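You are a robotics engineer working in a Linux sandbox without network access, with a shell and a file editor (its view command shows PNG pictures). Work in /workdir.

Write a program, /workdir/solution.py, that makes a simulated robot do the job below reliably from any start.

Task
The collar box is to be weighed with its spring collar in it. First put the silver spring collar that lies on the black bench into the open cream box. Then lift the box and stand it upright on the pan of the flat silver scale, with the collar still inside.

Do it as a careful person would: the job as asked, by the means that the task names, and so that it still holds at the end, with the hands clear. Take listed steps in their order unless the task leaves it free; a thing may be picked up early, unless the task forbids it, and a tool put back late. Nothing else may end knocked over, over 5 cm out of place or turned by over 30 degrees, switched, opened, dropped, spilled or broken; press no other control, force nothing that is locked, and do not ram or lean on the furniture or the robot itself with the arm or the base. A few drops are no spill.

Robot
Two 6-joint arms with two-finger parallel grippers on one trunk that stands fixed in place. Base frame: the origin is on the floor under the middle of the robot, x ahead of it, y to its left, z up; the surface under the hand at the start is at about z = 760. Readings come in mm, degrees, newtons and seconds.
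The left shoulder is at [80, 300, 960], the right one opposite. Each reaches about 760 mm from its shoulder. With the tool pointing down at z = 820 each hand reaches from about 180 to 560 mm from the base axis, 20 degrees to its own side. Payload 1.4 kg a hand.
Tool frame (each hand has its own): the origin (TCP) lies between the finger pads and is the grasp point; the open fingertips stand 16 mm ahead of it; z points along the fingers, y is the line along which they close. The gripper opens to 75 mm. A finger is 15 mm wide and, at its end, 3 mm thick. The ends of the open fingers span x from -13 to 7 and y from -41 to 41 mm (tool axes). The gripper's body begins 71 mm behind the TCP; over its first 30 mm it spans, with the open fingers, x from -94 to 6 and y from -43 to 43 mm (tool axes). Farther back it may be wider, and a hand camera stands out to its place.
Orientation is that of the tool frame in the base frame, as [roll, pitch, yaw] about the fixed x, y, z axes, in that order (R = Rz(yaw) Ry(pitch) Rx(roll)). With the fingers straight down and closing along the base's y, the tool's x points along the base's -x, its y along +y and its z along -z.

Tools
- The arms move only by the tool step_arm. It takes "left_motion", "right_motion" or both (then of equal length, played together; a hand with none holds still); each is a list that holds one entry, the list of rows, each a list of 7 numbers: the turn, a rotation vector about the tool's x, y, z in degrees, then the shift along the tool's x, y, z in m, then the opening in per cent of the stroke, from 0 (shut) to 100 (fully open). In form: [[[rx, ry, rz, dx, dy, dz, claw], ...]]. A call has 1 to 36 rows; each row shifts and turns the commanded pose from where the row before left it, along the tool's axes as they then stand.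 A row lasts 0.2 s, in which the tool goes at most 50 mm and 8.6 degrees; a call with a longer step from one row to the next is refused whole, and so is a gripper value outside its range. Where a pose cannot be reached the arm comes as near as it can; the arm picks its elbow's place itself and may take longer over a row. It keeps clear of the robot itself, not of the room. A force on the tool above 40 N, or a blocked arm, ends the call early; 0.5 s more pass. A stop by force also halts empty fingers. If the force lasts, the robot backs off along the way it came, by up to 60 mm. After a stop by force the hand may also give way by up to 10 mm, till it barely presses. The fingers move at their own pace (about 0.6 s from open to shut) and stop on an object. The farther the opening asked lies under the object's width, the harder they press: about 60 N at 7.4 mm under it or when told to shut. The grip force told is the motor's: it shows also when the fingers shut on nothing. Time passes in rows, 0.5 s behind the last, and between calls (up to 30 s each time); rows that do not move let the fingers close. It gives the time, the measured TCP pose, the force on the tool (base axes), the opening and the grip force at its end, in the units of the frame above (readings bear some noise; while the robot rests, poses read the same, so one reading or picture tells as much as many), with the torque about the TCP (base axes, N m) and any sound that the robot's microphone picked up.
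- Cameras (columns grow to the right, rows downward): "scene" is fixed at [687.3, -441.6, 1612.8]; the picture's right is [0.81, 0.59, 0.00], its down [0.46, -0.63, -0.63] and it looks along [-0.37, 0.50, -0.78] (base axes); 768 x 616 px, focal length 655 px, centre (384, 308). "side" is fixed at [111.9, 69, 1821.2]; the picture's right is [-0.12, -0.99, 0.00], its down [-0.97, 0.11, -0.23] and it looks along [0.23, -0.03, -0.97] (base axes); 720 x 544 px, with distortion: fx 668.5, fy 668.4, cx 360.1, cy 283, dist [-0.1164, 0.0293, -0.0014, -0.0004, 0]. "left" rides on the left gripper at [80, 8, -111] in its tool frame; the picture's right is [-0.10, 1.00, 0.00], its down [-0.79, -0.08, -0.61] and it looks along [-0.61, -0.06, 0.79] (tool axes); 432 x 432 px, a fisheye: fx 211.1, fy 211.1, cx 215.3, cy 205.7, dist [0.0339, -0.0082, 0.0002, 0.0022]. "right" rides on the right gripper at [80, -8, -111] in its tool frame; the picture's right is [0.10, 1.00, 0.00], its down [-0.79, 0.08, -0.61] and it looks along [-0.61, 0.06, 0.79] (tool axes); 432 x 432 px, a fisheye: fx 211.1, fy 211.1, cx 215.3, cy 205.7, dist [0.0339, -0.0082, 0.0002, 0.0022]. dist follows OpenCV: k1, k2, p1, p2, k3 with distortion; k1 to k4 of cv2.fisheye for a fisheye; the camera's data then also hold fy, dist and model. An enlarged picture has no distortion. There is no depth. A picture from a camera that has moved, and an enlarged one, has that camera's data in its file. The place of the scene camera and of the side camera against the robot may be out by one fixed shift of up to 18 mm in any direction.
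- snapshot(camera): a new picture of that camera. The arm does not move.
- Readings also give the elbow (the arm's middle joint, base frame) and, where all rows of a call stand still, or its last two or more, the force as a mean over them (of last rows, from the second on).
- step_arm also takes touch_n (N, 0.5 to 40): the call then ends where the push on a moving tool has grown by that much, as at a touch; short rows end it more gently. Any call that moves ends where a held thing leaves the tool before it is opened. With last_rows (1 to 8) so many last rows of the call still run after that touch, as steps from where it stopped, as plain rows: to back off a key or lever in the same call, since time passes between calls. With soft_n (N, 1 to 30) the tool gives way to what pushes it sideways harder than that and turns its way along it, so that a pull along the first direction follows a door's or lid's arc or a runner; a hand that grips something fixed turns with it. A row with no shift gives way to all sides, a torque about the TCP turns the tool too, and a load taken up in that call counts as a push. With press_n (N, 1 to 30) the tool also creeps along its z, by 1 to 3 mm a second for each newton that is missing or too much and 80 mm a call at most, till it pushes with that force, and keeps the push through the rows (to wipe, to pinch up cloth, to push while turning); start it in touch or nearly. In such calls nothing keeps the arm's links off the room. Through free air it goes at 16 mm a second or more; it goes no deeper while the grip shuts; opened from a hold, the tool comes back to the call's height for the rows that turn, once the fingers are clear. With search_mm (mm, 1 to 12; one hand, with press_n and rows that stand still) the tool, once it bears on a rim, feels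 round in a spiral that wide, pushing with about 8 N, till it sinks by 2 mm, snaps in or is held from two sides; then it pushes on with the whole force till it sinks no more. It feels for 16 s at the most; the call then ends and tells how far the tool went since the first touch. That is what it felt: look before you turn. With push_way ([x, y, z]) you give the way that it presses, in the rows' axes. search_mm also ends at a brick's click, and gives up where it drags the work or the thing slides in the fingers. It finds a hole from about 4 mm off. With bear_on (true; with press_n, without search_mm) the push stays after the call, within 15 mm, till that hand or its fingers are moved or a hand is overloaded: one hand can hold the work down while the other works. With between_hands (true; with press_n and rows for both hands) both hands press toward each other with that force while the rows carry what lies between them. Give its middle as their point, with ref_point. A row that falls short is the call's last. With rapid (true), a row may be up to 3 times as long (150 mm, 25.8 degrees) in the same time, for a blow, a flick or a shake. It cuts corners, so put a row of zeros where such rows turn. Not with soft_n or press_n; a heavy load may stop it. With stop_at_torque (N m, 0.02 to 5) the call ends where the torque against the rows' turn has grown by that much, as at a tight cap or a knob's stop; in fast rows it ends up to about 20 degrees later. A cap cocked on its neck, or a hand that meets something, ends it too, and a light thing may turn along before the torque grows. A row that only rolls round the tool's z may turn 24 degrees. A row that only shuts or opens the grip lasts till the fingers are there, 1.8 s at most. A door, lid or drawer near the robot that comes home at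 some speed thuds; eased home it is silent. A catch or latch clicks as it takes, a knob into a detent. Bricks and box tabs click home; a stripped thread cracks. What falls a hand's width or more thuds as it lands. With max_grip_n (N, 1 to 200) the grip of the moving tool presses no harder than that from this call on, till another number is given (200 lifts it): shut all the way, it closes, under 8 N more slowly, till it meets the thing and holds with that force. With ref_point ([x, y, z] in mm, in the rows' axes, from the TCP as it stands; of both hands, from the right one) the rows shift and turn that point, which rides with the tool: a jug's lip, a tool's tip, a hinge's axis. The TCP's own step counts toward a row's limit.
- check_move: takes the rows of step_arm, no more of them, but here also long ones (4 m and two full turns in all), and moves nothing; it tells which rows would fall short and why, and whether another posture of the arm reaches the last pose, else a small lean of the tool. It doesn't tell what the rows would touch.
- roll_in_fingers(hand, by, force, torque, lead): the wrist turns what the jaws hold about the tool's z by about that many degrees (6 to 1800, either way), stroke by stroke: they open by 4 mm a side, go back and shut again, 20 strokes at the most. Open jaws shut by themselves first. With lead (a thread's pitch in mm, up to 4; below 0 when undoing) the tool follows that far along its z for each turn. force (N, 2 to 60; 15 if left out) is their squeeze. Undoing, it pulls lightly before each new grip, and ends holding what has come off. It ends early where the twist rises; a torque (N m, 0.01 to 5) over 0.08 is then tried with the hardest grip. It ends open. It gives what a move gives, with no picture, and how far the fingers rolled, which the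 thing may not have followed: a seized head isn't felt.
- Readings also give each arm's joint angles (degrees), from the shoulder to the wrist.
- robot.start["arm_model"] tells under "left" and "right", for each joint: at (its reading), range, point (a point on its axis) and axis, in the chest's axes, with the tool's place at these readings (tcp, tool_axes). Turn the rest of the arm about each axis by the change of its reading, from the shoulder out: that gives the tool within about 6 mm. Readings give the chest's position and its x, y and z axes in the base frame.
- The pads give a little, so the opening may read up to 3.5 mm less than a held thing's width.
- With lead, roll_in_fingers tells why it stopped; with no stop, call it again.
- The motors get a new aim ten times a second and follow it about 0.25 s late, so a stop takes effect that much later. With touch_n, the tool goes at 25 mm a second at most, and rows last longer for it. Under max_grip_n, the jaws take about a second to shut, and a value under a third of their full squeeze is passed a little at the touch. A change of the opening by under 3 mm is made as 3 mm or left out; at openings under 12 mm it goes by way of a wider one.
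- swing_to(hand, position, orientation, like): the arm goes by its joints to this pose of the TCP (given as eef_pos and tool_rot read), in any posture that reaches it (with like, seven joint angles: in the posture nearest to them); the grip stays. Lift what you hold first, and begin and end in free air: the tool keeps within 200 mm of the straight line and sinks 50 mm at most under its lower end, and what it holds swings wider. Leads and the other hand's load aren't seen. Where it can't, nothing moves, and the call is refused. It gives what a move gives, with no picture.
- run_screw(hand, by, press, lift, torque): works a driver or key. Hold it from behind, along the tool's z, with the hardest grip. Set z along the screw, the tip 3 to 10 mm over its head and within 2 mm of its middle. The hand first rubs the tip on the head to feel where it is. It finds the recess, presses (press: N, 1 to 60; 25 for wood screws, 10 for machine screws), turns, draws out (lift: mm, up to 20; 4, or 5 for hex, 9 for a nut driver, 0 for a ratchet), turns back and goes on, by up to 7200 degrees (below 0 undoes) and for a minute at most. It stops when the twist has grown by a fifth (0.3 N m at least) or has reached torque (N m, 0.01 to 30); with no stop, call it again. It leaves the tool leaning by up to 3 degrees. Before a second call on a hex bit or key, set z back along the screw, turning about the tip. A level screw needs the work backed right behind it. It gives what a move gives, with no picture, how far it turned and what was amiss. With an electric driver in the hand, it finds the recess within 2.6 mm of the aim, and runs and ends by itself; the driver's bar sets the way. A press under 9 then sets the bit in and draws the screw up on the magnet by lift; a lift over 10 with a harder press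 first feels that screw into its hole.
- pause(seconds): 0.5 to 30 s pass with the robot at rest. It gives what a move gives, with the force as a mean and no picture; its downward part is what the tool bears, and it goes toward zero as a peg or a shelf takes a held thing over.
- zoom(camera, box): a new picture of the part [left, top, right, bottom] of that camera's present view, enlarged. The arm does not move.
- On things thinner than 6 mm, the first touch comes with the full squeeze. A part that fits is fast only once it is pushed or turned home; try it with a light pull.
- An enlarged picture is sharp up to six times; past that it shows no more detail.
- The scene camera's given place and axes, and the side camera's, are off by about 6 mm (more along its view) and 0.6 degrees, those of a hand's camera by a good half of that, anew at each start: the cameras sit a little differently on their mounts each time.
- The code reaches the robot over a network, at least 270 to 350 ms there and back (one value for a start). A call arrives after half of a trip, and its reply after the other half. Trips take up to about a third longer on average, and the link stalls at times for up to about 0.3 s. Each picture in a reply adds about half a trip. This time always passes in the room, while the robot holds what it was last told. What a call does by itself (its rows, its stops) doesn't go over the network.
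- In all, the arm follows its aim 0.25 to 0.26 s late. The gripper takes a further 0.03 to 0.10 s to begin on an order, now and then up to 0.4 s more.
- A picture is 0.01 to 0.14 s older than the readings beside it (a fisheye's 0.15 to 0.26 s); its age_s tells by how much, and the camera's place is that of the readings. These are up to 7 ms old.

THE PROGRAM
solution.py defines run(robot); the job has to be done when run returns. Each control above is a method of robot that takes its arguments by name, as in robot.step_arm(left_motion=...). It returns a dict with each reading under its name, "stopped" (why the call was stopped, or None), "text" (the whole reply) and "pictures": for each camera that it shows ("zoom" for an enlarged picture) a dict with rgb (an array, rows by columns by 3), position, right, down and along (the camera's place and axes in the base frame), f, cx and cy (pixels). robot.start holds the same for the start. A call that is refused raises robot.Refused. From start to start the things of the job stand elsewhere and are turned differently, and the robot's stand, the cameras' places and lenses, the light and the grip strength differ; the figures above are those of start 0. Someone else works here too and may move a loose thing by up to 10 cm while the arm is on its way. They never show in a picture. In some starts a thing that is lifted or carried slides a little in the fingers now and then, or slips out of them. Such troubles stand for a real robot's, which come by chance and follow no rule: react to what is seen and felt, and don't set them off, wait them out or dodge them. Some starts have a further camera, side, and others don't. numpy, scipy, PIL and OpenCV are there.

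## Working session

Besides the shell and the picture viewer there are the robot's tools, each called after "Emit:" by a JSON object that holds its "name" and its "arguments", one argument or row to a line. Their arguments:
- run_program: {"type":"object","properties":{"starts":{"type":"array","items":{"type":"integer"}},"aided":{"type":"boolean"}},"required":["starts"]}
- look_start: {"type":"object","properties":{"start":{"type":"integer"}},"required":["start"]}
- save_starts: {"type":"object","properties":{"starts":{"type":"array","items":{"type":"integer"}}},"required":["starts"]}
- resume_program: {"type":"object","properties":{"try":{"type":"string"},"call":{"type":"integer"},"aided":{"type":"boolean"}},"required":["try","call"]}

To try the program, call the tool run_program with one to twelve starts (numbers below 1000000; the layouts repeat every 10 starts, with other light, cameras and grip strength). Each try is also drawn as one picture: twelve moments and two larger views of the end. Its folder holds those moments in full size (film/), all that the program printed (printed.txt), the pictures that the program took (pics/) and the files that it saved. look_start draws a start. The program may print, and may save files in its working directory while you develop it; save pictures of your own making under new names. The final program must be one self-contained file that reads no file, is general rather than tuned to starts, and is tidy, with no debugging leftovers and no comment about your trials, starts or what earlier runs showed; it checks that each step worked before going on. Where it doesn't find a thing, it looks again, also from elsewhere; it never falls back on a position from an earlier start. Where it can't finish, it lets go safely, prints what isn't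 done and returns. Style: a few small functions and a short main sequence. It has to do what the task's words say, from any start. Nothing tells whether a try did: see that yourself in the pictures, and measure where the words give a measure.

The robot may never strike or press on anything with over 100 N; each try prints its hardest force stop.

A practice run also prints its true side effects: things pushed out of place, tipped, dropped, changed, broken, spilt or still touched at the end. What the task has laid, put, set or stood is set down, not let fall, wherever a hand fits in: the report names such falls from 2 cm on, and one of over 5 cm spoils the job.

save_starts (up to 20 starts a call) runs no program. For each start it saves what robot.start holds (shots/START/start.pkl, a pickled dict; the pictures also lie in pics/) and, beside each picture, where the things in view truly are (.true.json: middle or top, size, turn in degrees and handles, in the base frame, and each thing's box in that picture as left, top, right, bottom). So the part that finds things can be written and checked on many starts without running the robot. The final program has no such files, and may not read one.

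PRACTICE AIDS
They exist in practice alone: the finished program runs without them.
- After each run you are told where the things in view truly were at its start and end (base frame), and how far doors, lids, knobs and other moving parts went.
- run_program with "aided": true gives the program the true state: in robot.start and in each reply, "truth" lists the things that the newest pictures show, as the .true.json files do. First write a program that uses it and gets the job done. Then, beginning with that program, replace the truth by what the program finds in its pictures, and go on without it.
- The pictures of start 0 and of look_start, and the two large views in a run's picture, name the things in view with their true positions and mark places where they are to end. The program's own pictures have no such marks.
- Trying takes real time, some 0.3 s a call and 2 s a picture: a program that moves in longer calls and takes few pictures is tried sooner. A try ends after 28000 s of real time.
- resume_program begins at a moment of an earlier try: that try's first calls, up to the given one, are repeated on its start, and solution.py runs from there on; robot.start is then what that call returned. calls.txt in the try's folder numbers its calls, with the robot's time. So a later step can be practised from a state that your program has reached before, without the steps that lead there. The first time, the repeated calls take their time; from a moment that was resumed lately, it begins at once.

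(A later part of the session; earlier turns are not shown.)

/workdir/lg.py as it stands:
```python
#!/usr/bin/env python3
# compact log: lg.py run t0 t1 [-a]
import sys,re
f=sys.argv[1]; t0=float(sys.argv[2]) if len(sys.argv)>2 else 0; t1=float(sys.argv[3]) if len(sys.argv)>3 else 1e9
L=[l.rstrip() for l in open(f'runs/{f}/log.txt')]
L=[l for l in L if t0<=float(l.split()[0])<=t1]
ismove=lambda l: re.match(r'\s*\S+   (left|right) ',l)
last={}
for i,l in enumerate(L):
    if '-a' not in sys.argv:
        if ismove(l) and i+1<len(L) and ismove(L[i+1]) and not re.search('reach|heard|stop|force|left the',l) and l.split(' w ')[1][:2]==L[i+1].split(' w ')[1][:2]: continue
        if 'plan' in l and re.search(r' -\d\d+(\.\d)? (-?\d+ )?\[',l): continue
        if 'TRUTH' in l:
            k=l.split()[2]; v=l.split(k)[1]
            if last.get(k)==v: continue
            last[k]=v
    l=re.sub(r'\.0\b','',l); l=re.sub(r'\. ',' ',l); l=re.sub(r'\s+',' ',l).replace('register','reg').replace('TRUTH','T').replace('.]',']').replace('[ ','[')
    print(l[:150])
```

```bash
cd /workdir; wc -l dev.py; cat mk.sh; ./lg.py 017_start20 0 140 | cut -c1-170
```

```text
1112 dev.py
#!/bin/bash
cd /workdir
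if [ "$1" = final ]; then grep -v '#DBG$' dev.py > solution.py; else cat dev.py dbg.py > solution.py; fi
python3 -c "import ast;ast.parse(open('solution.py').read())"
 0 to [292 -362 1030 | -15 5 -0]
 2.9 right 11 [292 -361 1028 | -14.8 5 -0.3] F [4 0 3] w 75 0
 2.9 to [122 532 1030 | 75 5 -0]
 8.2 left 22 [121 528 1031 | 75 5 0.2] F [-2 -5 -5] w 75 0
 8.2 T collar [459, -160, 771] 142 0 759
 8.2 T box [412, 56, 848] -176 0 760
 8.2 T scale [346, 290, 769] -90 0 760
 8.2 fit 1 box [428 60 760 | 3 0 0] -> [424 66 766 | 3.6 0 0] 0.75 zoom vis 0.91
 8.2 fit 2 fingers [398 -300 886 | -179.6 0.3 -179.6] -> [399 -305 886 | -179.6 0.3 -179.6] 0.71 hand vis 1.00
 8.2 reg [12.8 7.7 0 3.3 -0.6 0.1] 273 270
 8.2 fit 3 fingers [398 304 887 | -179.9 0.3 179.6] -> [397 301 895 | -179.9 0.3 179.6] 0.76 hand vis 1.00
 8.2 reg [14.9 13.8 0 1.1 0.5 -2.9] 117 110
 8.2 fit 4 box [424 64 760 | 3 0 0] -> [425 67 760 | 3.7 -0.2 0.3] 0.78 zoom vis 0.92
 8.2 fit 5 collar [508 -170 760 | -165.4 0 0] -> [504 -164 759 | -165.6 0 0] 0.58 zoom vis 0.93
 8.2 fit 6 collar [225 465 760 | -124.4 0 0] -> [225 466 760 | -125.8 0 0] 0.25 zoom vis 1.00
 8.2 fit 7 collar [630 440 760 | 60 0 0] -> [631 442 760 | 63.9 0 0] 0.16 zoom vis 1.00
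 8.2 pick plan right 180 0 17.2 [1 34 0 56 0 -0 34 0]
 8.2 pick plan left 180 0 12.4 [-19 47 -4 49 -11 -16 41 -8]
 8.2 to [472 -173 860 | 15.8 34.1 0.1]
 23.2 right 1 [472 -173 860 | 15.5 34 0.6] F [3 -1 2] w 75 0.1
 23.2 fit 8 box [425 67 760 | 3.7 -0.2 0.3] -> [425 68 760 | 3.7 -0.2 0.5] 0.79 zoom vis 0.92
 23.2 follow box 1 0.82
 23.2 reg [-0.1 -3 -1.3 -0.1 0.3 -0.3] 212 210
 23.2 fit 9 collar [504 -164 760 | 143.2 0 0] -> [506 -163 758 | 141.7 0 0] 0.70 hand vis 1.00
 23.2 to [292 -362 1030 | -15 5 -0.2]
 29.7 right 18 [294 -362 1026 | -14.1 4.8 -0.5] F [5 -0 2] w 75 0
 29.7 fit 10 box [424 64 760 | 3.7 0 0] -> [425 68 760 | 3.7 -0.1 0.3] 0.78 zoom vis 0.92
 29.7 fit 11 collar [508 -172 760 | -167.1 0 0] -> [504 -164 759 | -165.6 0 0] 0.58 zoom vis 0.93
 29.7 fit 12 collar [222 465 760 | -123.2 0 0] -> [225 465 760 | -126.4 0 0] 0.25 zoom vis 1.00
 29.7 fit 13 collar [628 442 760 | 58.3 0 0] -> [631 442 760 | 63.7 0 0] 0.15 zoom vis 1.00
 29.7 pick plan right 180 0 17.2 [-6 35 3 57 2 -2 35 3]
 29.7 pick plan left 180 0 12.1 [-20 46 -4 48 -11 -17 40 -8]
 29.7 to [472 -172 860 | 8.2 34.8 2.8]
 42.9 right 1 [471 -172 859 | 8.1 34.9 2.9] F [-4 -0 2] w 75 0.1
 42.9 fit 14 box [425 68 760 | 3.7 -0.1 0.3] -> [425 68 760 | 3.7 -0.2 0.5] 0.79 zoom vis 0.92
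 42.9 follow box 1 0.82
 42.9 reg [-0.1 1.5 -0 0.2 0 -0.1] 204 203
 42.9 fit 15 collar [504 -164 760 | 143.2 0 0] -> [506 -163 758 | 141.9 0 0] 0.70 hand vis 1.00
 42.9 to [292 -362 1030 | -15 5 -0.3]
 49.5 right 18 [294 -362 1024 | -14.8 4.7 -0.4] F [4 -1 2] w 75 0
 49.5 fit 16 box [424 64 760 | 3.7 0 0] -> [425 68 760 | 3.7 -0.2 0.4] 0.78 zoom vis 0.92
 49.5 fit 17 collar [508 -170 760 | -163.9 0 0] -> [504 -164 759 | -165.6 0 0] 0.58 zoom vis 0.93
 49.5 fit 18 collar [275 458 760 | -134.7 0 0] -> [275 451 760 | -138.6 0 0] 0.29 zoom vis 0.90
 49.5 fit 19 collar [628 442 760 | 58.5 0 0] -> [632 439 760 | 64.5 0 0] 0.19 zoom vis 1.00
 49.5 pick plan right 180 0 17.2 [-2 34 2 56 2 -2 34 3]
 49.5 pick plan left 180 0 12.2 [-20 46 -4 46 -11 -17 40 -8]
 49.5 to [472 -174 860 | 12.4 34.4 2.4]
 62.9 right 1 [471 -174 859 | 12.6 34.3 2.3] F [-1 -0 1] w 75 0.2
 62.9 fit 20 box [425 68 760 | 3.7 -0.2 0.4] -> [425 68 760 | 3.7 -0.3 0.5] 0.79 zoom vis 0.92
 62.9 follow box 1 0.82
 62.9 reg [-0.3 -1.4 -0.2 -0.2 -0 0.1] 207 203
 62.9 fit 21 collar [504 -162 760 | 146.1 0 0] -> [505 -163 758 | 142.1 0 0] 0.73 hand vis 1.00
 62.9 to [292 -362 1030 | -15 5 -0.2]
 69.6 right 18 [293 -360 1027 | -14.7 4.6 0.1] F [3 -1 3] w 75 0
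 69.6 fit 22 box [424 64 760 | 3.7 0 0] -> [425 68 760 | 3.7 -0.2 0.4] 0.78 zoom vis 0.92
 69.6 fit 23 collar [508 -172 760 | -166.6 0 0] -> [504 -164 759 | -165.6 0 0] 0.58 zoom vis 0.92
 69.6 fit 24 collar [628 442 760 | 58.7 0 0] -> [631 442 760 | 63.8 0 0] 0.15 zoom vis 1.00
 69.6 fit 25 collar [275 458 760 | -134.4 0 0] -> [275 451 760 | -139.1 0 0] 0.27 zoom vis 0.91
 69.6 pick plan right 180 0 17.2 [-8 35 3 57 2 -2 35 3]
 69.6 pick plan left 180 0 12 [-18 47 -4 49 -10 -15 41 -7]
 69.6 to [471 -171 860 | 6.8 35 2.9]
 84.4 right 1 [471 -172 859 | 6.6 34.9 2.9] F [-3 -1 1] w 75 0
 84.4 fit 26 box [425 68 760 | 3.7 -0.2 0.4] -> [425 68 760 | 3.7 -0.2 0.5] 0.79 zoom vis 0.92
 84.4 follow box 1 0.82
 84.4 reg [-0 1.1 0 0.2 0.1 -0.1] 207 206
 84.4 fit 27 collar [504 -164 760 | 143.2 0 0] -> [506 -163 758 | 141.8 0 0] 0.69 hand vis 1.00
 84.4 to [292 -362 1030 | -15 5 -0.3]
 91 right 18 [298 -362 1030 | -14.8 5.1 -0] F [2 -1 2] w 75 0.1
 91 fit 28 box [424 64 760 | 3.7 0 0] -> [425 68 760 | 3.7 -0.1 0.3] 0.78 zoom vis 0.92
 91 fit 29 collar [508 -170 760 | -164 0 0] -> [504 -164 759 | -165.6 0 0] 0.58 zoom vis 0.94
 91 fit 30 collar [270 458 760 | -131.8 0 0] -> [275 452 760 | -135.3 0 0] 0.27 zoom vis 0.90
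 91 fit 31 collar [628 442 760 | 58.4 0 0] -> [631 442 760 | 63.9 0 0] 0.15 zoom vis 1.00
 91 pick plan right 180 0 17.2 [0 34 -1 56 -1 1 34 -1]
 91 pick plan left 180 0 12.2 [-20 47 -3 46 -11 -17 40 -8]
 91 to [472 -171 860 | 14.9 34.3 -1.2]
104.5 right 1 [470 -172 859 | 15 34.3 -1.3] F [-1 -1 1] w 75 0.1
104.5 fit 32 box [425 68 760 | 3.7 -0.1 0.3] -> [425 68 760 | 3.7 -0.2 0.5] 0.79 zoom vis 0.92
104.5 follow box 1 0.82
104.5 reg [0.1 -0.3 0.4 -0.1 0 0.1] 214 212
104.5 fit 33 collar [504 -164 760 | 143.2 0 0] -> [505 -163 758 | 142.1 0 0] 0.68 hand vis 1.00
104.5 to [292 -362 1030 | -15 5 -0.3]
111.1 right 18 [295 -363 1024 | -14.6 4.7 -0.4] F [1 0 0] w 75 0.1
111.1 fit 34 box [424 64 760 | 3.7 0 0] -> [425 67 760 | 3.7 -0.2 0.3] 0.78 zoom vis 0.92
111.1 fit 35 collar [508 -172 760 | -166.7 0 0] -> [503 -164 759 | -165.4 0 0] 0.58 zoom vis 0.92
111.1 fit 36 collar [275 458 760 | -134.5 0 0] -> [275 451 760 | -138.4 0 0] 0.28 zoom vis 0.90
111.1 fit 37 collar [628 442 760 | 58.7 0 0] -> [632 439 760 | 64.4 0 0] 0.19 zoom vis 1.00
111.1 pick plan right 180 0 17.2 [-1 34 2 57 2 -2 34 2]
111.1 pick plan left 180 0 12.3 [-19 47 -4 47 -11 -16 40 -8]
111.1 fit 38 scale [643 -581 760 | -46.7 0 0] -> [637 -586 760 | -48.3 0 0] 0.41 zoom vis 0.82
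111.1 fit 39 scale [361 295 760 | -1.3 0 0] -> [360 299 759 | 0 0 0] 0.52 zoom vis 0.42
111.1 fit 40 scale [787 -482 760 | -46.7 0 0] -> [784 -484 760 | -46.7 0 0] 0.25 zoom vis 1.00
111.1 carry plan right 0 0 26 18 [-27 40 2 3 10]
111.1 carry plan right 180 0 1 20 [13 -9 7 17 -26]
111.1 carry plan right 180 180 40 31 [-0 20 0 -0 6]
111.1 carry plan left 0 0 40 51 [0 20 0 0 6]
111.1 carry plan left 180 180 33 19 [17 37 2 8 -6]
111.1 pick plan right 180 0 17.2 [2 34 -0 56 -0 0 34 -0]
111.1 pick plan left 180 0 10.1 [-16 47 -4 58 1 -14 40 4]
111.1 to [430 -24 986 | 1.8 20 5.7]
130.1 right 1 [429 -24 984 | 1.8 19.7 5.6] F [-0 -0 -2] w 50 0.1
130.1 reg [-2.5 -2 0.4 -0.1 0 -0.3] 197 172
130.1 fit 41 box [425 67 760 | 3.7 -0.2 0.3] -> [425 68 760 | 3.7 -0.2 0.4] 0.77 zoom vis 0.89
130.1 follow box 1 0.81
130.1 fit 42 box [425 67 760 | 3.7 -0.2 0.3] -> [430 70 762 | 4 0.5 1.1] 0.76 hand vis 0.75
130.1 follow box 1 0.87
130.1 fit 43 box [425 67 760 | 3.7 -0.2 0.3] -> [430 70 762 | 4 0.4 1.1] 0.76 hand vis 0.75
130.1 to [438 -24 909 | 1.8 19.4 6.4]
135.5 right 2 [438 -24 909 | 1.8 19.6 6.4] F [2 3 3] w 50 0.1
137.3 right 3 [439 -24 908 | 1.7 19.3 7] F [-2 -1 1] w 8.4 60.3
137.3 to [436 -21 967 | 2.2 19.9 5.3]
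139.2 right 6 [432 -31 953 | 3.2 17.8 2.8] F [-7 -6 -6] w 8.4 60.1
```

```bash
cd /workdir; sed -n 1,420p dev.py
```

```text
"""Put the spring collar into the box, then stand the box on the scale.

Lengths are in mm, angles in degrees, poses are 4x4 matrices. The scene camera sets the frame.
A hand finds its true pose in that frame by matching the bench's speckles in its own picture.
"""
import itertools

import cv2
import numpy as np
from numpy.linalg import inv, norm
from scipy.optimize import least_squares
from scipy.spatial.transform import Rotation

BENCH = 760.0
WORK_AREA = np.array([[220, -620], [820, 620]])
BOX_HEIGHT, BOX_FLOOR, WALL_SLOPE = 177.0, 3.0, 0.065
BOX_RIM, BOX_MOUTH, BOX_FOOT, BOX_LATCHES = (135, 97.5, 35), (125.3, 88, 27), (115.5, 78.5, 22), (155, 45, 5)
SCALE_TOP, SCALE_HEIGHT = (109, 84, 17), 18.0
PAN_MIDDLE, TARE_BUTTON = (18, 0, SCALE_HEIGHT), (-86, -55, SCALE_HEIGHT)
RING_RADIUS = 27.5
SHOULDER = {"left": np.array([60.0, 300, 960]), "right": np.array([60.0, -300, 960])}
WRIST = (-43.6, 0, -166.4)
STROKE = 75.0
UP = np.array([0.0, 0, 1])


class GiveUp(Exception):
    """The job cannot be finished."""


# ---------------------------------------------------------------- geometry

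def frame(x=0, y=0, z=0, yaw=0, pitch=0, roll=0):
    """A pose, or a stack of poses where the arguments are arrays."""
    values = np.stack(np.broadcast_arrays(x, y, z, roll, pitch, yaw), -1).astype(float)
    pose = np.zeros(values.shape[:-1] + (4, 4))
    turn = Rotation.from_euler("xyz", values[..., 3:].reshape(-1, 3), degrees=True)
    pose[..., :3, :3] = turn.as_matrix().reshape(values.shape[:-1] + (3, 3))
    pose[..., :3, 3], pose[..., 3, 3] = values[..., :3], 1
    return pose


def tool(x=0, y=0, z=0, yaw=0, lean=0, roll=0):
    """A tool pose with the fingers down; lean points them forward, roll to the left."""
    return frame(x, y, z, yaw, -lean, roll) @ frame(pitch=180)


def apply(pose, points):
    return np.asarray(points) @ np.swapaxes(pose[..., :3, :3], -1, -2) + pose[..., None, :3, 3]


def raised(pose, mm):
    return frame(z=mm) @ pose


def nudged(pose, x, y, z, yaw=0, pitch=0, roll=0):
    """The pose shifted along, and turned in place about, the base axes."""
    place = frame(*pose[:3, 3])
    return place @ frame(x, y, z, yaw, pitch, roll) @ inv(place) @ pose


def wrap(angle):
    return (angle + 180) % 360 - 180


def heading(vector):
    return np.degrees(np.arctan2(vector[..., 1], vector[..., 0]))


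def tilt(pose):
    return np.degrees(np.arccos(np.clip(pose[..., 2, 2], -1, 1)))


def apart(a, b):
    """Distance and angle between two poses."""
    turn = Rotation.from_matrix(a[:3, :3].T @ b[:3, :3])
    return norm(a[:3, 3] - b[:3, 3]), np.degrees(turn.magnitude())


def outside(points, half_x, half_y, radius):
    """Signed distance from a rounded rectangle, seen from above."""
    a, b = abs(points[..., 0]) - half_x + radius, abs(points[..., 1]) - half_y + radius
    return np.hypot(a.clip(0), b.clip(0)) + np.minimum(np.maximum(a, b), 0) - radius


def search(score, middle, spread, count=500, rounds=8):
    """Maximise score(*values) by drawing samples ever closer round the best ones."""
    random = np.random.default_rng(0)
    samples = np.vstack([middle, middle + random.normal(size=(2 * count, len(middle))) * spread])
    for _ in range(rounds):
        scores = score(*samples.T)
        best = samples[np.argsort(-scores)[:count // 10]]
        scatter = 1.5 * np.cov(best.T) + 1e-4 * np.eye(len(middle))
        samples = np.vstack([best, random.multivariate_normal(best.mean(0), scatter, count)])
    return best[0], scores.max()


# ---------------------------------------------------------------- what the things look like

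def outline(half_x, half_y, radius, z, step, at=(0, 0)):
    """Short pieces of edge (pairs of points) round a rounded rectangle."""
    turn = np.radians(np.r_[0:90:9j, 90:180:9j, 180:270:9j, 270:360:9j, 0])
    corner = np.repeat([[1, 1], [-1, 1], [-1, -1], [1, -1], [1, 1]], [9, 9, 9, 9, 1], 0)
    line = corner * [half_x - radius, half_y - radius] + radius * np.c_[np.cos(turn), np.sin(turn)] + at
    run = np.r_[0, np.cumsum(norm(np.diff(line, axis=0), axis=1))]
    s = np.arange(0, run[-1] - 1, step)[:, None] + [0, 1]
    return np.stack([np.interp(s, run, line[:, 0]), np.interp(s, run, line[:, 1]), z + 0 * s], -1)


def strokes(corners, count):
    """Short pieces of edge along the straight lines from corner to corner."""
    start, run = np.array(corners[:-1])[:, None, None], np.diff(corners, axis=0)[:, None, None]
    share = (np.arange(count)[:, None, None] + np.array([[0.5], [0.6]])) / count
    return (start + share * run).reshape(-1, 2, 3)


FINGER = np.vstack([strokes([(-6, 37.5, 15), (-42, 37.5, -37)], 14),
                    strokes([(7, 39.4, 16), (7, 44, -13), (7, 60, -50.5), (7, 60, -62), (7, 48, -62)], 8)])
HANDLE = np.vstack([strokes([(29, -14, 19), (91, -45, 19)], 15), strokes([(56, -27.5, 3), (91, -45, 3)], 9)])
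EDGES = {
    "fingers": np.vstack([FINGER, FINGER * [1, -1, 1]]),
    "box": np.vstack([outline(*BOX_RIM, 175, 12), outline(*BOX_MOUTH, 175, 12), outline(*BOX_FOOT, 3, 16)]),
    "scale": np.vstack([outline(*SCALE_TOP, 17, 8), outline(12, 30, 1, 17, 7, (-86, 0)),
                        outline(9, 9, 9, 17, 7, TARE_BUTTON[:2])]),
    "collar": np.vstack([*(outline(RING_RADIUS, RING_RADIUS, RING_RADIUS, z, 7) for z in (3, 11, 19)),
                         HANDLE, HANDLE * [1, -1, -1] + [0, 0, 22]]),
}
GOOD_MATCH = 0.45
COLLAR_BALLS = np.array([(*piece[0], 3) for piece in EDGES["collar"][::3]]
                        + [(91, y, z, 4) for y in (-45, 45) for z in (4, 18)])


def hand_balls(opening):
    """The hand as balls (x, y, z, radius) in the tool frame; the first eight are the fingers."""
    half = opening / 2
    finger = [(3, half, 12, 4), (-9, half, 12, 4), (2, half + 8, -20, 6), (-38, half + 8, -22, 6)]
    slide = [(x, half + 22, -55, 6) for x in (3, -45, -87)] + [(x, 37, -70, 6) for x in (2, -43, -87)]
    body = [(-44, 0, z, 30) for z in (-105, -130, -155, -180)] + [(-75, 0, -102, 20)]
    camera = [(87, 0, -115, 20), (55, 0, -120, 12), (20, 0, -122, 12)]
    return np.array([(x, side * y, z, r) for x, y, z, r in finger + slide for side in (-1, 1)] + body + camera)


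# ---------------------------------------------------------------- pictures

def project(picture, points):
    offset = points - picture["position"]
    x, y, z = (offset @ picture[axis] for axis in ("right", "down", "along"))
    if picture.get("model") == "fisheye":
        radius = np.hypot(x, y) + 1e-9
        angle = np.arctan2(radius, z)
        gain = angle * np.polyval([*picture["dist"][::-1], 1], angle * angle) / radius
    else:
        gain = 1 / np.maximum(z, 1e-3)
    return np.stack([picture["cx"] + picture["f"] * gain * x, picture["cy"] + picture["f"] * gain * y], -1)


def moved(picture, motion):
    """The picture with its camera's pose corrected by a rigid motion."""
    axes = {axis: motion[:3, :3] @ picture[axis] for axis in ("right", "down", "along")}
    return {**picture, **axes, "position": apply(motion, [picture["position"]])[0]}


def prepared(picture):
    """The picture with a grey copy and a mask of its usable pixels."""
    grey = np.sqrt(picture["rgb"].astype(np.float32).mean(2))
    return {**picture, "grey": grey, "clear": np.pad(np.ones(np.subtract(grey.shape, 4), np.float32), 2)}


def mask_hand(picture, pose, opening):
    """Mask out of a hand's picture the hand itself and the lens's dark rim."""
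    clear = picture["clear"]
    rows, columns = np.indices(clear.shape)
    clear[np.hypot(rows - len(clear) / 2, columns - len(clear) / 2) > 0.565 * len(clear)] = 0
    near, far = opening / 2 - 3, opening / 2 + 32
    finger = np.array([(9, near, 20), (9, near + 9, 20), (-15, near, 20),
                       (-92, near, -48), (9, near, -60), (9, far, -48)])
    body = np.array([(x, y, z) for y in (-48, 48) for x, z in ((-92, -55), (9, -50), (-10, -150))])
    for part in (finger, finger * [1, -1, 1], body):
        cv2.fillConvexPoly(clear, cv2.convexHull(project(picture, apply(pose, part)).astype(np.int32)), 0)


def mask_balls(picture, balls):
    radii = picture["f"] * (balls[:, 3] + 8) / norm(balls[:, :3] - picture["position"], axis=1)
    for centre, radius in zip(project(picture, balls[:, :3]), radii):
        cv2.circle(picture["clear"], centre.astype(int), int(radius), 0, -1)


def without_box(picture, box):
    """The picture with the box masked out, patch by patch of its floor and walls."""
    rim = outline(*np.add(BOX_RIM, 5), 0, 15)[:, 0]
    sizes, heights = np.r_[0, 0.4, np.linspace(0.85, 1.03, 8)], np.r_[0, 0, np.linspace(0, BOX_HEIGHT + 2, 8)]
    rings = apply(box, rim * sizes[:, None, None] + heights[:, None, None] * UP)
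    onward = np.roll(rings, 1, 1)
    patches = np.stack([rings[:-1], rings[1:], onward[1:], onward[:-1]], 2).reshape(-1, 4, 3)
    ahead = ((patches - picture["position"]) @ picture["along"]).min(1) > 0
    clear = picture["clear"].copy()
    for patch in project(picture, patches[ahead]):
        cv2.fillConvexPoly(clear, patch.astype(np.int32), 0)
    return {**picture, "clear": clear}


def within_box(picture, box):
    """The picture with all but the box's inside masked out."""
    mouth = project(picture, apply(box, outline(*BOX_MOUTH, BOX_HEIGHT, 10)[:, 0])).astype(np.int32)
    return {**picture, "clear": picture["clear"] * cv2.fillPoly(np.zeros_like(picture["clear"]), [mouth], 1)}


def sample(image, pixels):
    return cv2.remap(image, pixels.astype(np.float32), None, cv2.INTER_LINEAR)


def level_grid(area, mm, z):
    x, y = np.meshgrid(np.arange(area[0][0], area[1][0], mm), np.arange(area[0][1], area[1][1], mm))
    return np.dstack([x, y, z + 0 * x]).astype(float)


def from_above(picture, grid):
    """The picture laid out on a level grid, and where on it the view is clear."""
    pixels, ray = project(picture, grid), picture["position"] - grid
    clear = (sample(picture["clear"], pixels) > 0.99) & (norm(ray, axis=-1) < 3 * ray[..., 2])
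    return sample(picture["grey"], pixels), clear


def edge_field(grey, width=1):
    """Edge directions as doubled-angle vectors, of length near 1 on a clean edge."""
    grey = cv2.GaussianBlur(grey, (0, 0), 0.6)
    gx, gy = cv2.Sobel(grey, -1, 1, 0) / 8, cv2.Sobel(grey, -1, 0, 1) / 8
    parts = cv2.GaussianBlur(np.dstack([gx * gx - gy * gy, 2 * gx * gy, gx * gx + gy * gy]), (0, 0), 0.9)
    return parts[..., :2] / (cv2.dilate(parts[..., 2], np.ones((width, width)))[..., None] + 0.02)


def across(direction):
    """The doubled-angle vector of an edge that runs in this direction."""
    dx, dy = direction[..., 0], direction[..., 1]
    return np.stack([dy * dy - dx * dx, -2 * dx * dy], -1) / (dx * dx + dy * dy + 1e-12)[..., None]


def sweep(picture, name, area, z, facing=0, count=1):
    """The best few level poses of a thing within an area; facing decides between turns that look alike."""
    edges, mm = EDGES[name], {"box": 4, "scale": 3, "collar": 2.5}[name]
    pad = int(norm(edges[..., :2], axis=-1).max() / mm) + 2
    fields = {}
    for height in set(edges[:, 0, 2]):
        grid = level_grid(area + mm * np.array([[-pad], [pad]]), mm, z + height)
        grey, clear = from_above(picture, grid)
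        fields[height] = edge_field(grey) * clear[..., None]
    half_turn = 90 if name == "box" else 180
    yaws, scores = facing + np.arange(-half_turn, half_turn, 120 / pad), []
    for yaw in yaws:
        pieces = apply(frame(yaw=yaw), edges) / mm
        score = 0.06 * len(edges) * np.cos(np.radians(yaw - facing)) * (name == "scale")
        for height, field in fields.items():
            layer = pieces[edges[:, 0, 2] == height]
            template = np.zeros((2 * pad + 1, 2 * pad + 1, 2), np.float32)
            cells = np.round(layer[:, 0]).astype(int) + pad
            np.add.at(template, (cells[:, 1], cells[:, 0]), across(layer[:, 1] - layer[:, 0]))
            score = score + cv2.matchTemplate(field, template, cv2.TM_CCORR)
        scores.append(score)
    best, turn, poses = np.max(scores, 0), np.argmax(scores, 0), []
    for _ in range(count):
        row, column = np.unravel_index(best.argmax(), best.shape)
        poses.append(frame(*grid[row + pad, column + pad, :2], z, yaws[turn[row, column]]))
        cv2.circle(best, (int(column), int(row)), int(35 / mm), -1, -1)
    return poses


def in_view(picture, name, pose):
    """The share of a thing's edges that lies in the usable part of a picture."""
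    return sample(picture["clear"], project(picture, apply(pose, EDGES[name]))).mean()


def fit(picture, name, pose, doubt):
    """Refine a thing's pose on its edges; doubt is in x, y, z, yaw, pitch and roll.

    Gives the pose and its match: the share of its edges that the picture confirms, with hidden ones counting less.
    """
    edges, values = EDGES[name], np.zeros(6)
    pivot = frame(*edges.mean((0, 1)))
    broad, sharp = (edge_field(picture["grey"], width) * picture["clear"][..., None] for width in (1, 5))

    def posed(*values):
        return pose @ pivot @ frame(*(v * d for v, d in zip(values, doubt))) @ inv(pivot)

    def match(field, poses):
        pixels = project(picture, apply(poses, edges.reshape(-1, 3)))
        return (sample(field, pixels[:, ::2]) * across(pixels[:, 1::2] - pixels[:, ::2])).sum(-1).mean(-1)

    for field, blur, spread in ((broad, 3, 1), (sharp, 0.8, 0.25)):
        field = cv2.GaussianBlur(field, (0, 0), blur)
        values, _ = search(lambda *v: match(field, posed(*v)) - 0.002 * np.square(v).sum(0), values, spread)
    found = posed(*values)
    DBG.fit(name, [picture], edges, project, apply, pose, found, match(broad, found[None])[0] / (0.4 + 0.6 * in_view(picture, name, found)), doubt, in_view(picture, name, found)) #DBG
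    return found, match(broad, found[None])[0] / (0.4 + 0.6 * in_view(picture, name, found))


def speckles(picture, grid):
    """The bench's fine pattern on a level grid, blank where something bright is in the way."""
    grey, clear = from_above(picture, grid)
    ground = cv2.morphologyEx(grey, cv2.MORPH_OPEN, np.ones((7, 7)))
    clear &= cv2.dilate(ground, np.ones((7, 7))) < 1.35 * np.percentile(ground[clear] if clear.any() else ground, 35)
    return (cv2.GaussianBlur(grey, (0, 0), 1) - cv2.GaussianBlur(grey, (0, 0), 4)) * clear, clear


def speckle_pairs(picture, reference, grid, reach, half=15):
    """Bench points as a picture places them, and where the reference shows the same speckles."""
    (seen, clear), (known, _) = speckles(picture, grid), speckles(reference, grid)
    edge, pairs = half + reach, []
    for row, column in itertools.product(range(edge, len(grid) - edge, 12), range(edge, grid.shape[1] - edge, 12)):
        patch = np.s_[row - half:row + half + 1, column - half:column + half + 1]
        if clear[patch].mean() < 0.8:
            continue
        window = known[row - edge:row + edge + 1, column - edge:column + edge + 1]
        match = cv2.matchTemplate(window, seen[patch], cv2.TM_CCOEFF_NORMED)
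        _, peak, _, (j, i) = cv2.minMaxLoc(match)
        if peak > 0.45 and 0 < min(i, j) and max(i, j) < 2 * reach:
            cuts = match[i, j - 1:j + 2], match[i - 1:i + 2, j]
            fine = [(a - c) / (2 * (a - 2 * b + c) - 1e-9) for a, b, c in cuts]
            there = grid[row + i - reach, column + j - reach] + np.r_[fine, 0] * (grid[1, 1] - grid[0, 0])
            pairs.append((grid[row, column], there))
    return np.array(pairs).reshape(-1, 2, 3)


def register(picture, reference, doubt):
    """The motion that lays a hand's picture onto the scene's bench; none if too few speckles agree.

    doubt is how many mm the camera's place may be off.
    """
    middle = (picture["position"] + 130 * picture["along"])[:2]
    grid = level_grid([middle - 320, middle + 320], 1.5, BENCH)
    eye, values = frame(*picture["position"]), np.zeros(6)

    def motion(values):
        return eye @ frame(*values) @ inv(eye)

    def misfit(values):
        errors = project(moved(picture, motion(values)), points) - pixels
        return np.r_[errors.ravel(), values * [2, 2, 2, 10, 10, 10] / doubt]

    for reach, slack, needed in ((10 + doubt, 4, 12), (6, 2, 12), (4, 1.5, 40)):
        guess = moved(picture, motion(values))
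        pairs = speckle_pairs(guess, reference, grid, reach)
        flat = pairs[..., :2].astype(np.float32)
        if len(pairs) >= needed:
            pairs = pairs[np.flatnonzero(cv2.findHomography(flat[:, 0], flat[:, 1], cv2.RANSAC, slack)[1])]
        if len(pairs) < needed:
            DBG.log('register: few', reach, len(flat), len(pairs)) #DBG
            return np.eye(4)
        pixels, points = project(guess, pairs[:, 0]), pairs[:, 1]
        values = least_squares(misfit, values, loss="soft_l1").x
    DBG.log('register', np.round(values, 1), len(flat), len(pairs)) #DBG
    return motion(values)


# ---------------------------------------------------------------- reach and room

def wrist_frame(hand, pose):
    """The frame at the wrist that follows the tool but for its last turn; x points away from the arm."""
    place, along = apply(pose, [WRIST])[..., 0, :], pose[..., :3, 2]
    outward = np.cross(along, np.cross(UP, place - SHOULDER[hand]))
    outward /= norm(outward, axis=-1, keepdims=True)
    wrist = pose.copy()
    wrist[..., :3, :] = np.stack([outward, np.cross(along, outward), along, place], -1)
    return wrist


def posture(hand, pose):
    """For a pose as read: the slack to the arm's limits in mm, the last joint's angle, balls round the arm."""
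    upper_arm, forearm, link = 264, 252, 74
    wrist = wrist_frame(hand, pose)
    offset = wrist[..., :3, 3] - SHOULDER[hand]
    radial = offset * [1, 1, 0] / norm(offset[..., :2], axis=-1, keepdims=True)
    ahead, down = (pose[..., :3, 2] * radial).sum(-1), pose[..., 2, 2]
    pitch = np.arctan2(down, ahead)
    out, high = (offset * radial).sum(-1) - 20 - link * np.cos(pitch), offset[..., 2] - link * np.sin(pitch)
    span = np.hypot(out, high)
    cosine = (span ** 2 + forearm ** 2 - upper_arm ** 2) / (2 * span * forearm)
    slope = np.arctan2(high, out) - np.arccos(cosine.clip(-1, 1))
    bend, sway = np.degrees(slope - pitch) - 13.8, np.degrees(np.arccos(np.hypot(ahead, down).clip(0, 1)))
    twist = wrap(heading((inv(wrist) @ pose)[..., :3, 0]) + 180)
    slack = np.min([511 - span, span - 130, 3 * (87 - abs(bend)), 3 * (117 - abs(twist)), 3 * (80 - sway)], 0)
    joint = SHOULDER[hand] + (out + 20)[..., None] * radial + high[..., None] * UP
    elbow, crook = (joint - length * (np.cos(angle)[..., None] * radial + np.sin(angle)[..., None] * UP)
                    for length, angle in ((forearm, slope), (245, slope - 0.2)))
    fore = joint[..., None, :] + np.array([[0], [0.2], [0.45], [0.7], [0.95]]) * (crook - joint)[..., None, :]
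    upper = SHOULDER[hand] + np.linspace([0], [1], 5) * (elbow - SHOULDER[hand])[..., None, :]
    centres = np.concatenate([apply(wrist, [(40, 0, 0), (75, 0, 0)]), fore, upper], -2)
    return slack, twist, with_radii(centres, [36, 40, 48, 40, 40, 40, 45, 45, 40, 40, 40, 48])


def with_radii(centres, radii):
    return np.concatenate([centres, np.broadcast_to(radii, centres.shape[:-1])[..., None]], -1)


def placed(pose, balls):
    return with_radii(apply(pose, balls[..., :3]), balls[..., 3])


def corner_gap(aside, above):
    """Signed distance from a right-angled edge, given the distances from its two faces."""
    return np.hypot(aside.clip(0), above.clip(0)) + np.minimum(np.maximum(aside, above), 0)


def box_gap(box, balls, hollow=False):
    """The least distance of balls from the box, taken as solid unless told that it is hollow."""
    points = apply(inv(box), balls[..., :3])
    above = points[..., 2] - BOX_HEIGHT
    gap = corner_gap(np.minimum(outside(points, *BOX_RIM), outside(points, *BOX_LATCHES)), above)
    if hollow:
        gap = np.maximum(gap, corner_gap(WALL_SLOPE * above.clip(max=0) - outside(points, *BOX_MOUTH), above))
    return (gap - balls[..., 3]).min(-1)


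def steps(poses, mm=25, degrees=5):
    """The poses with others put between them, so that no step is longer than given."""
    result = [poses[0]]
    for a, b in zip(poses, poses[1:]):
        distance, angle = apart(a, b)
        turn = Rotation.from_matrix(a[:3, :3].T @ b[:3, :3]).as_rotvec()
        for share in np.linspace(0, 1, 1 + int(np.ceil(max(distance / mm, angle / degrees))))[1:]:
            pose = a + share * (b - a)
```

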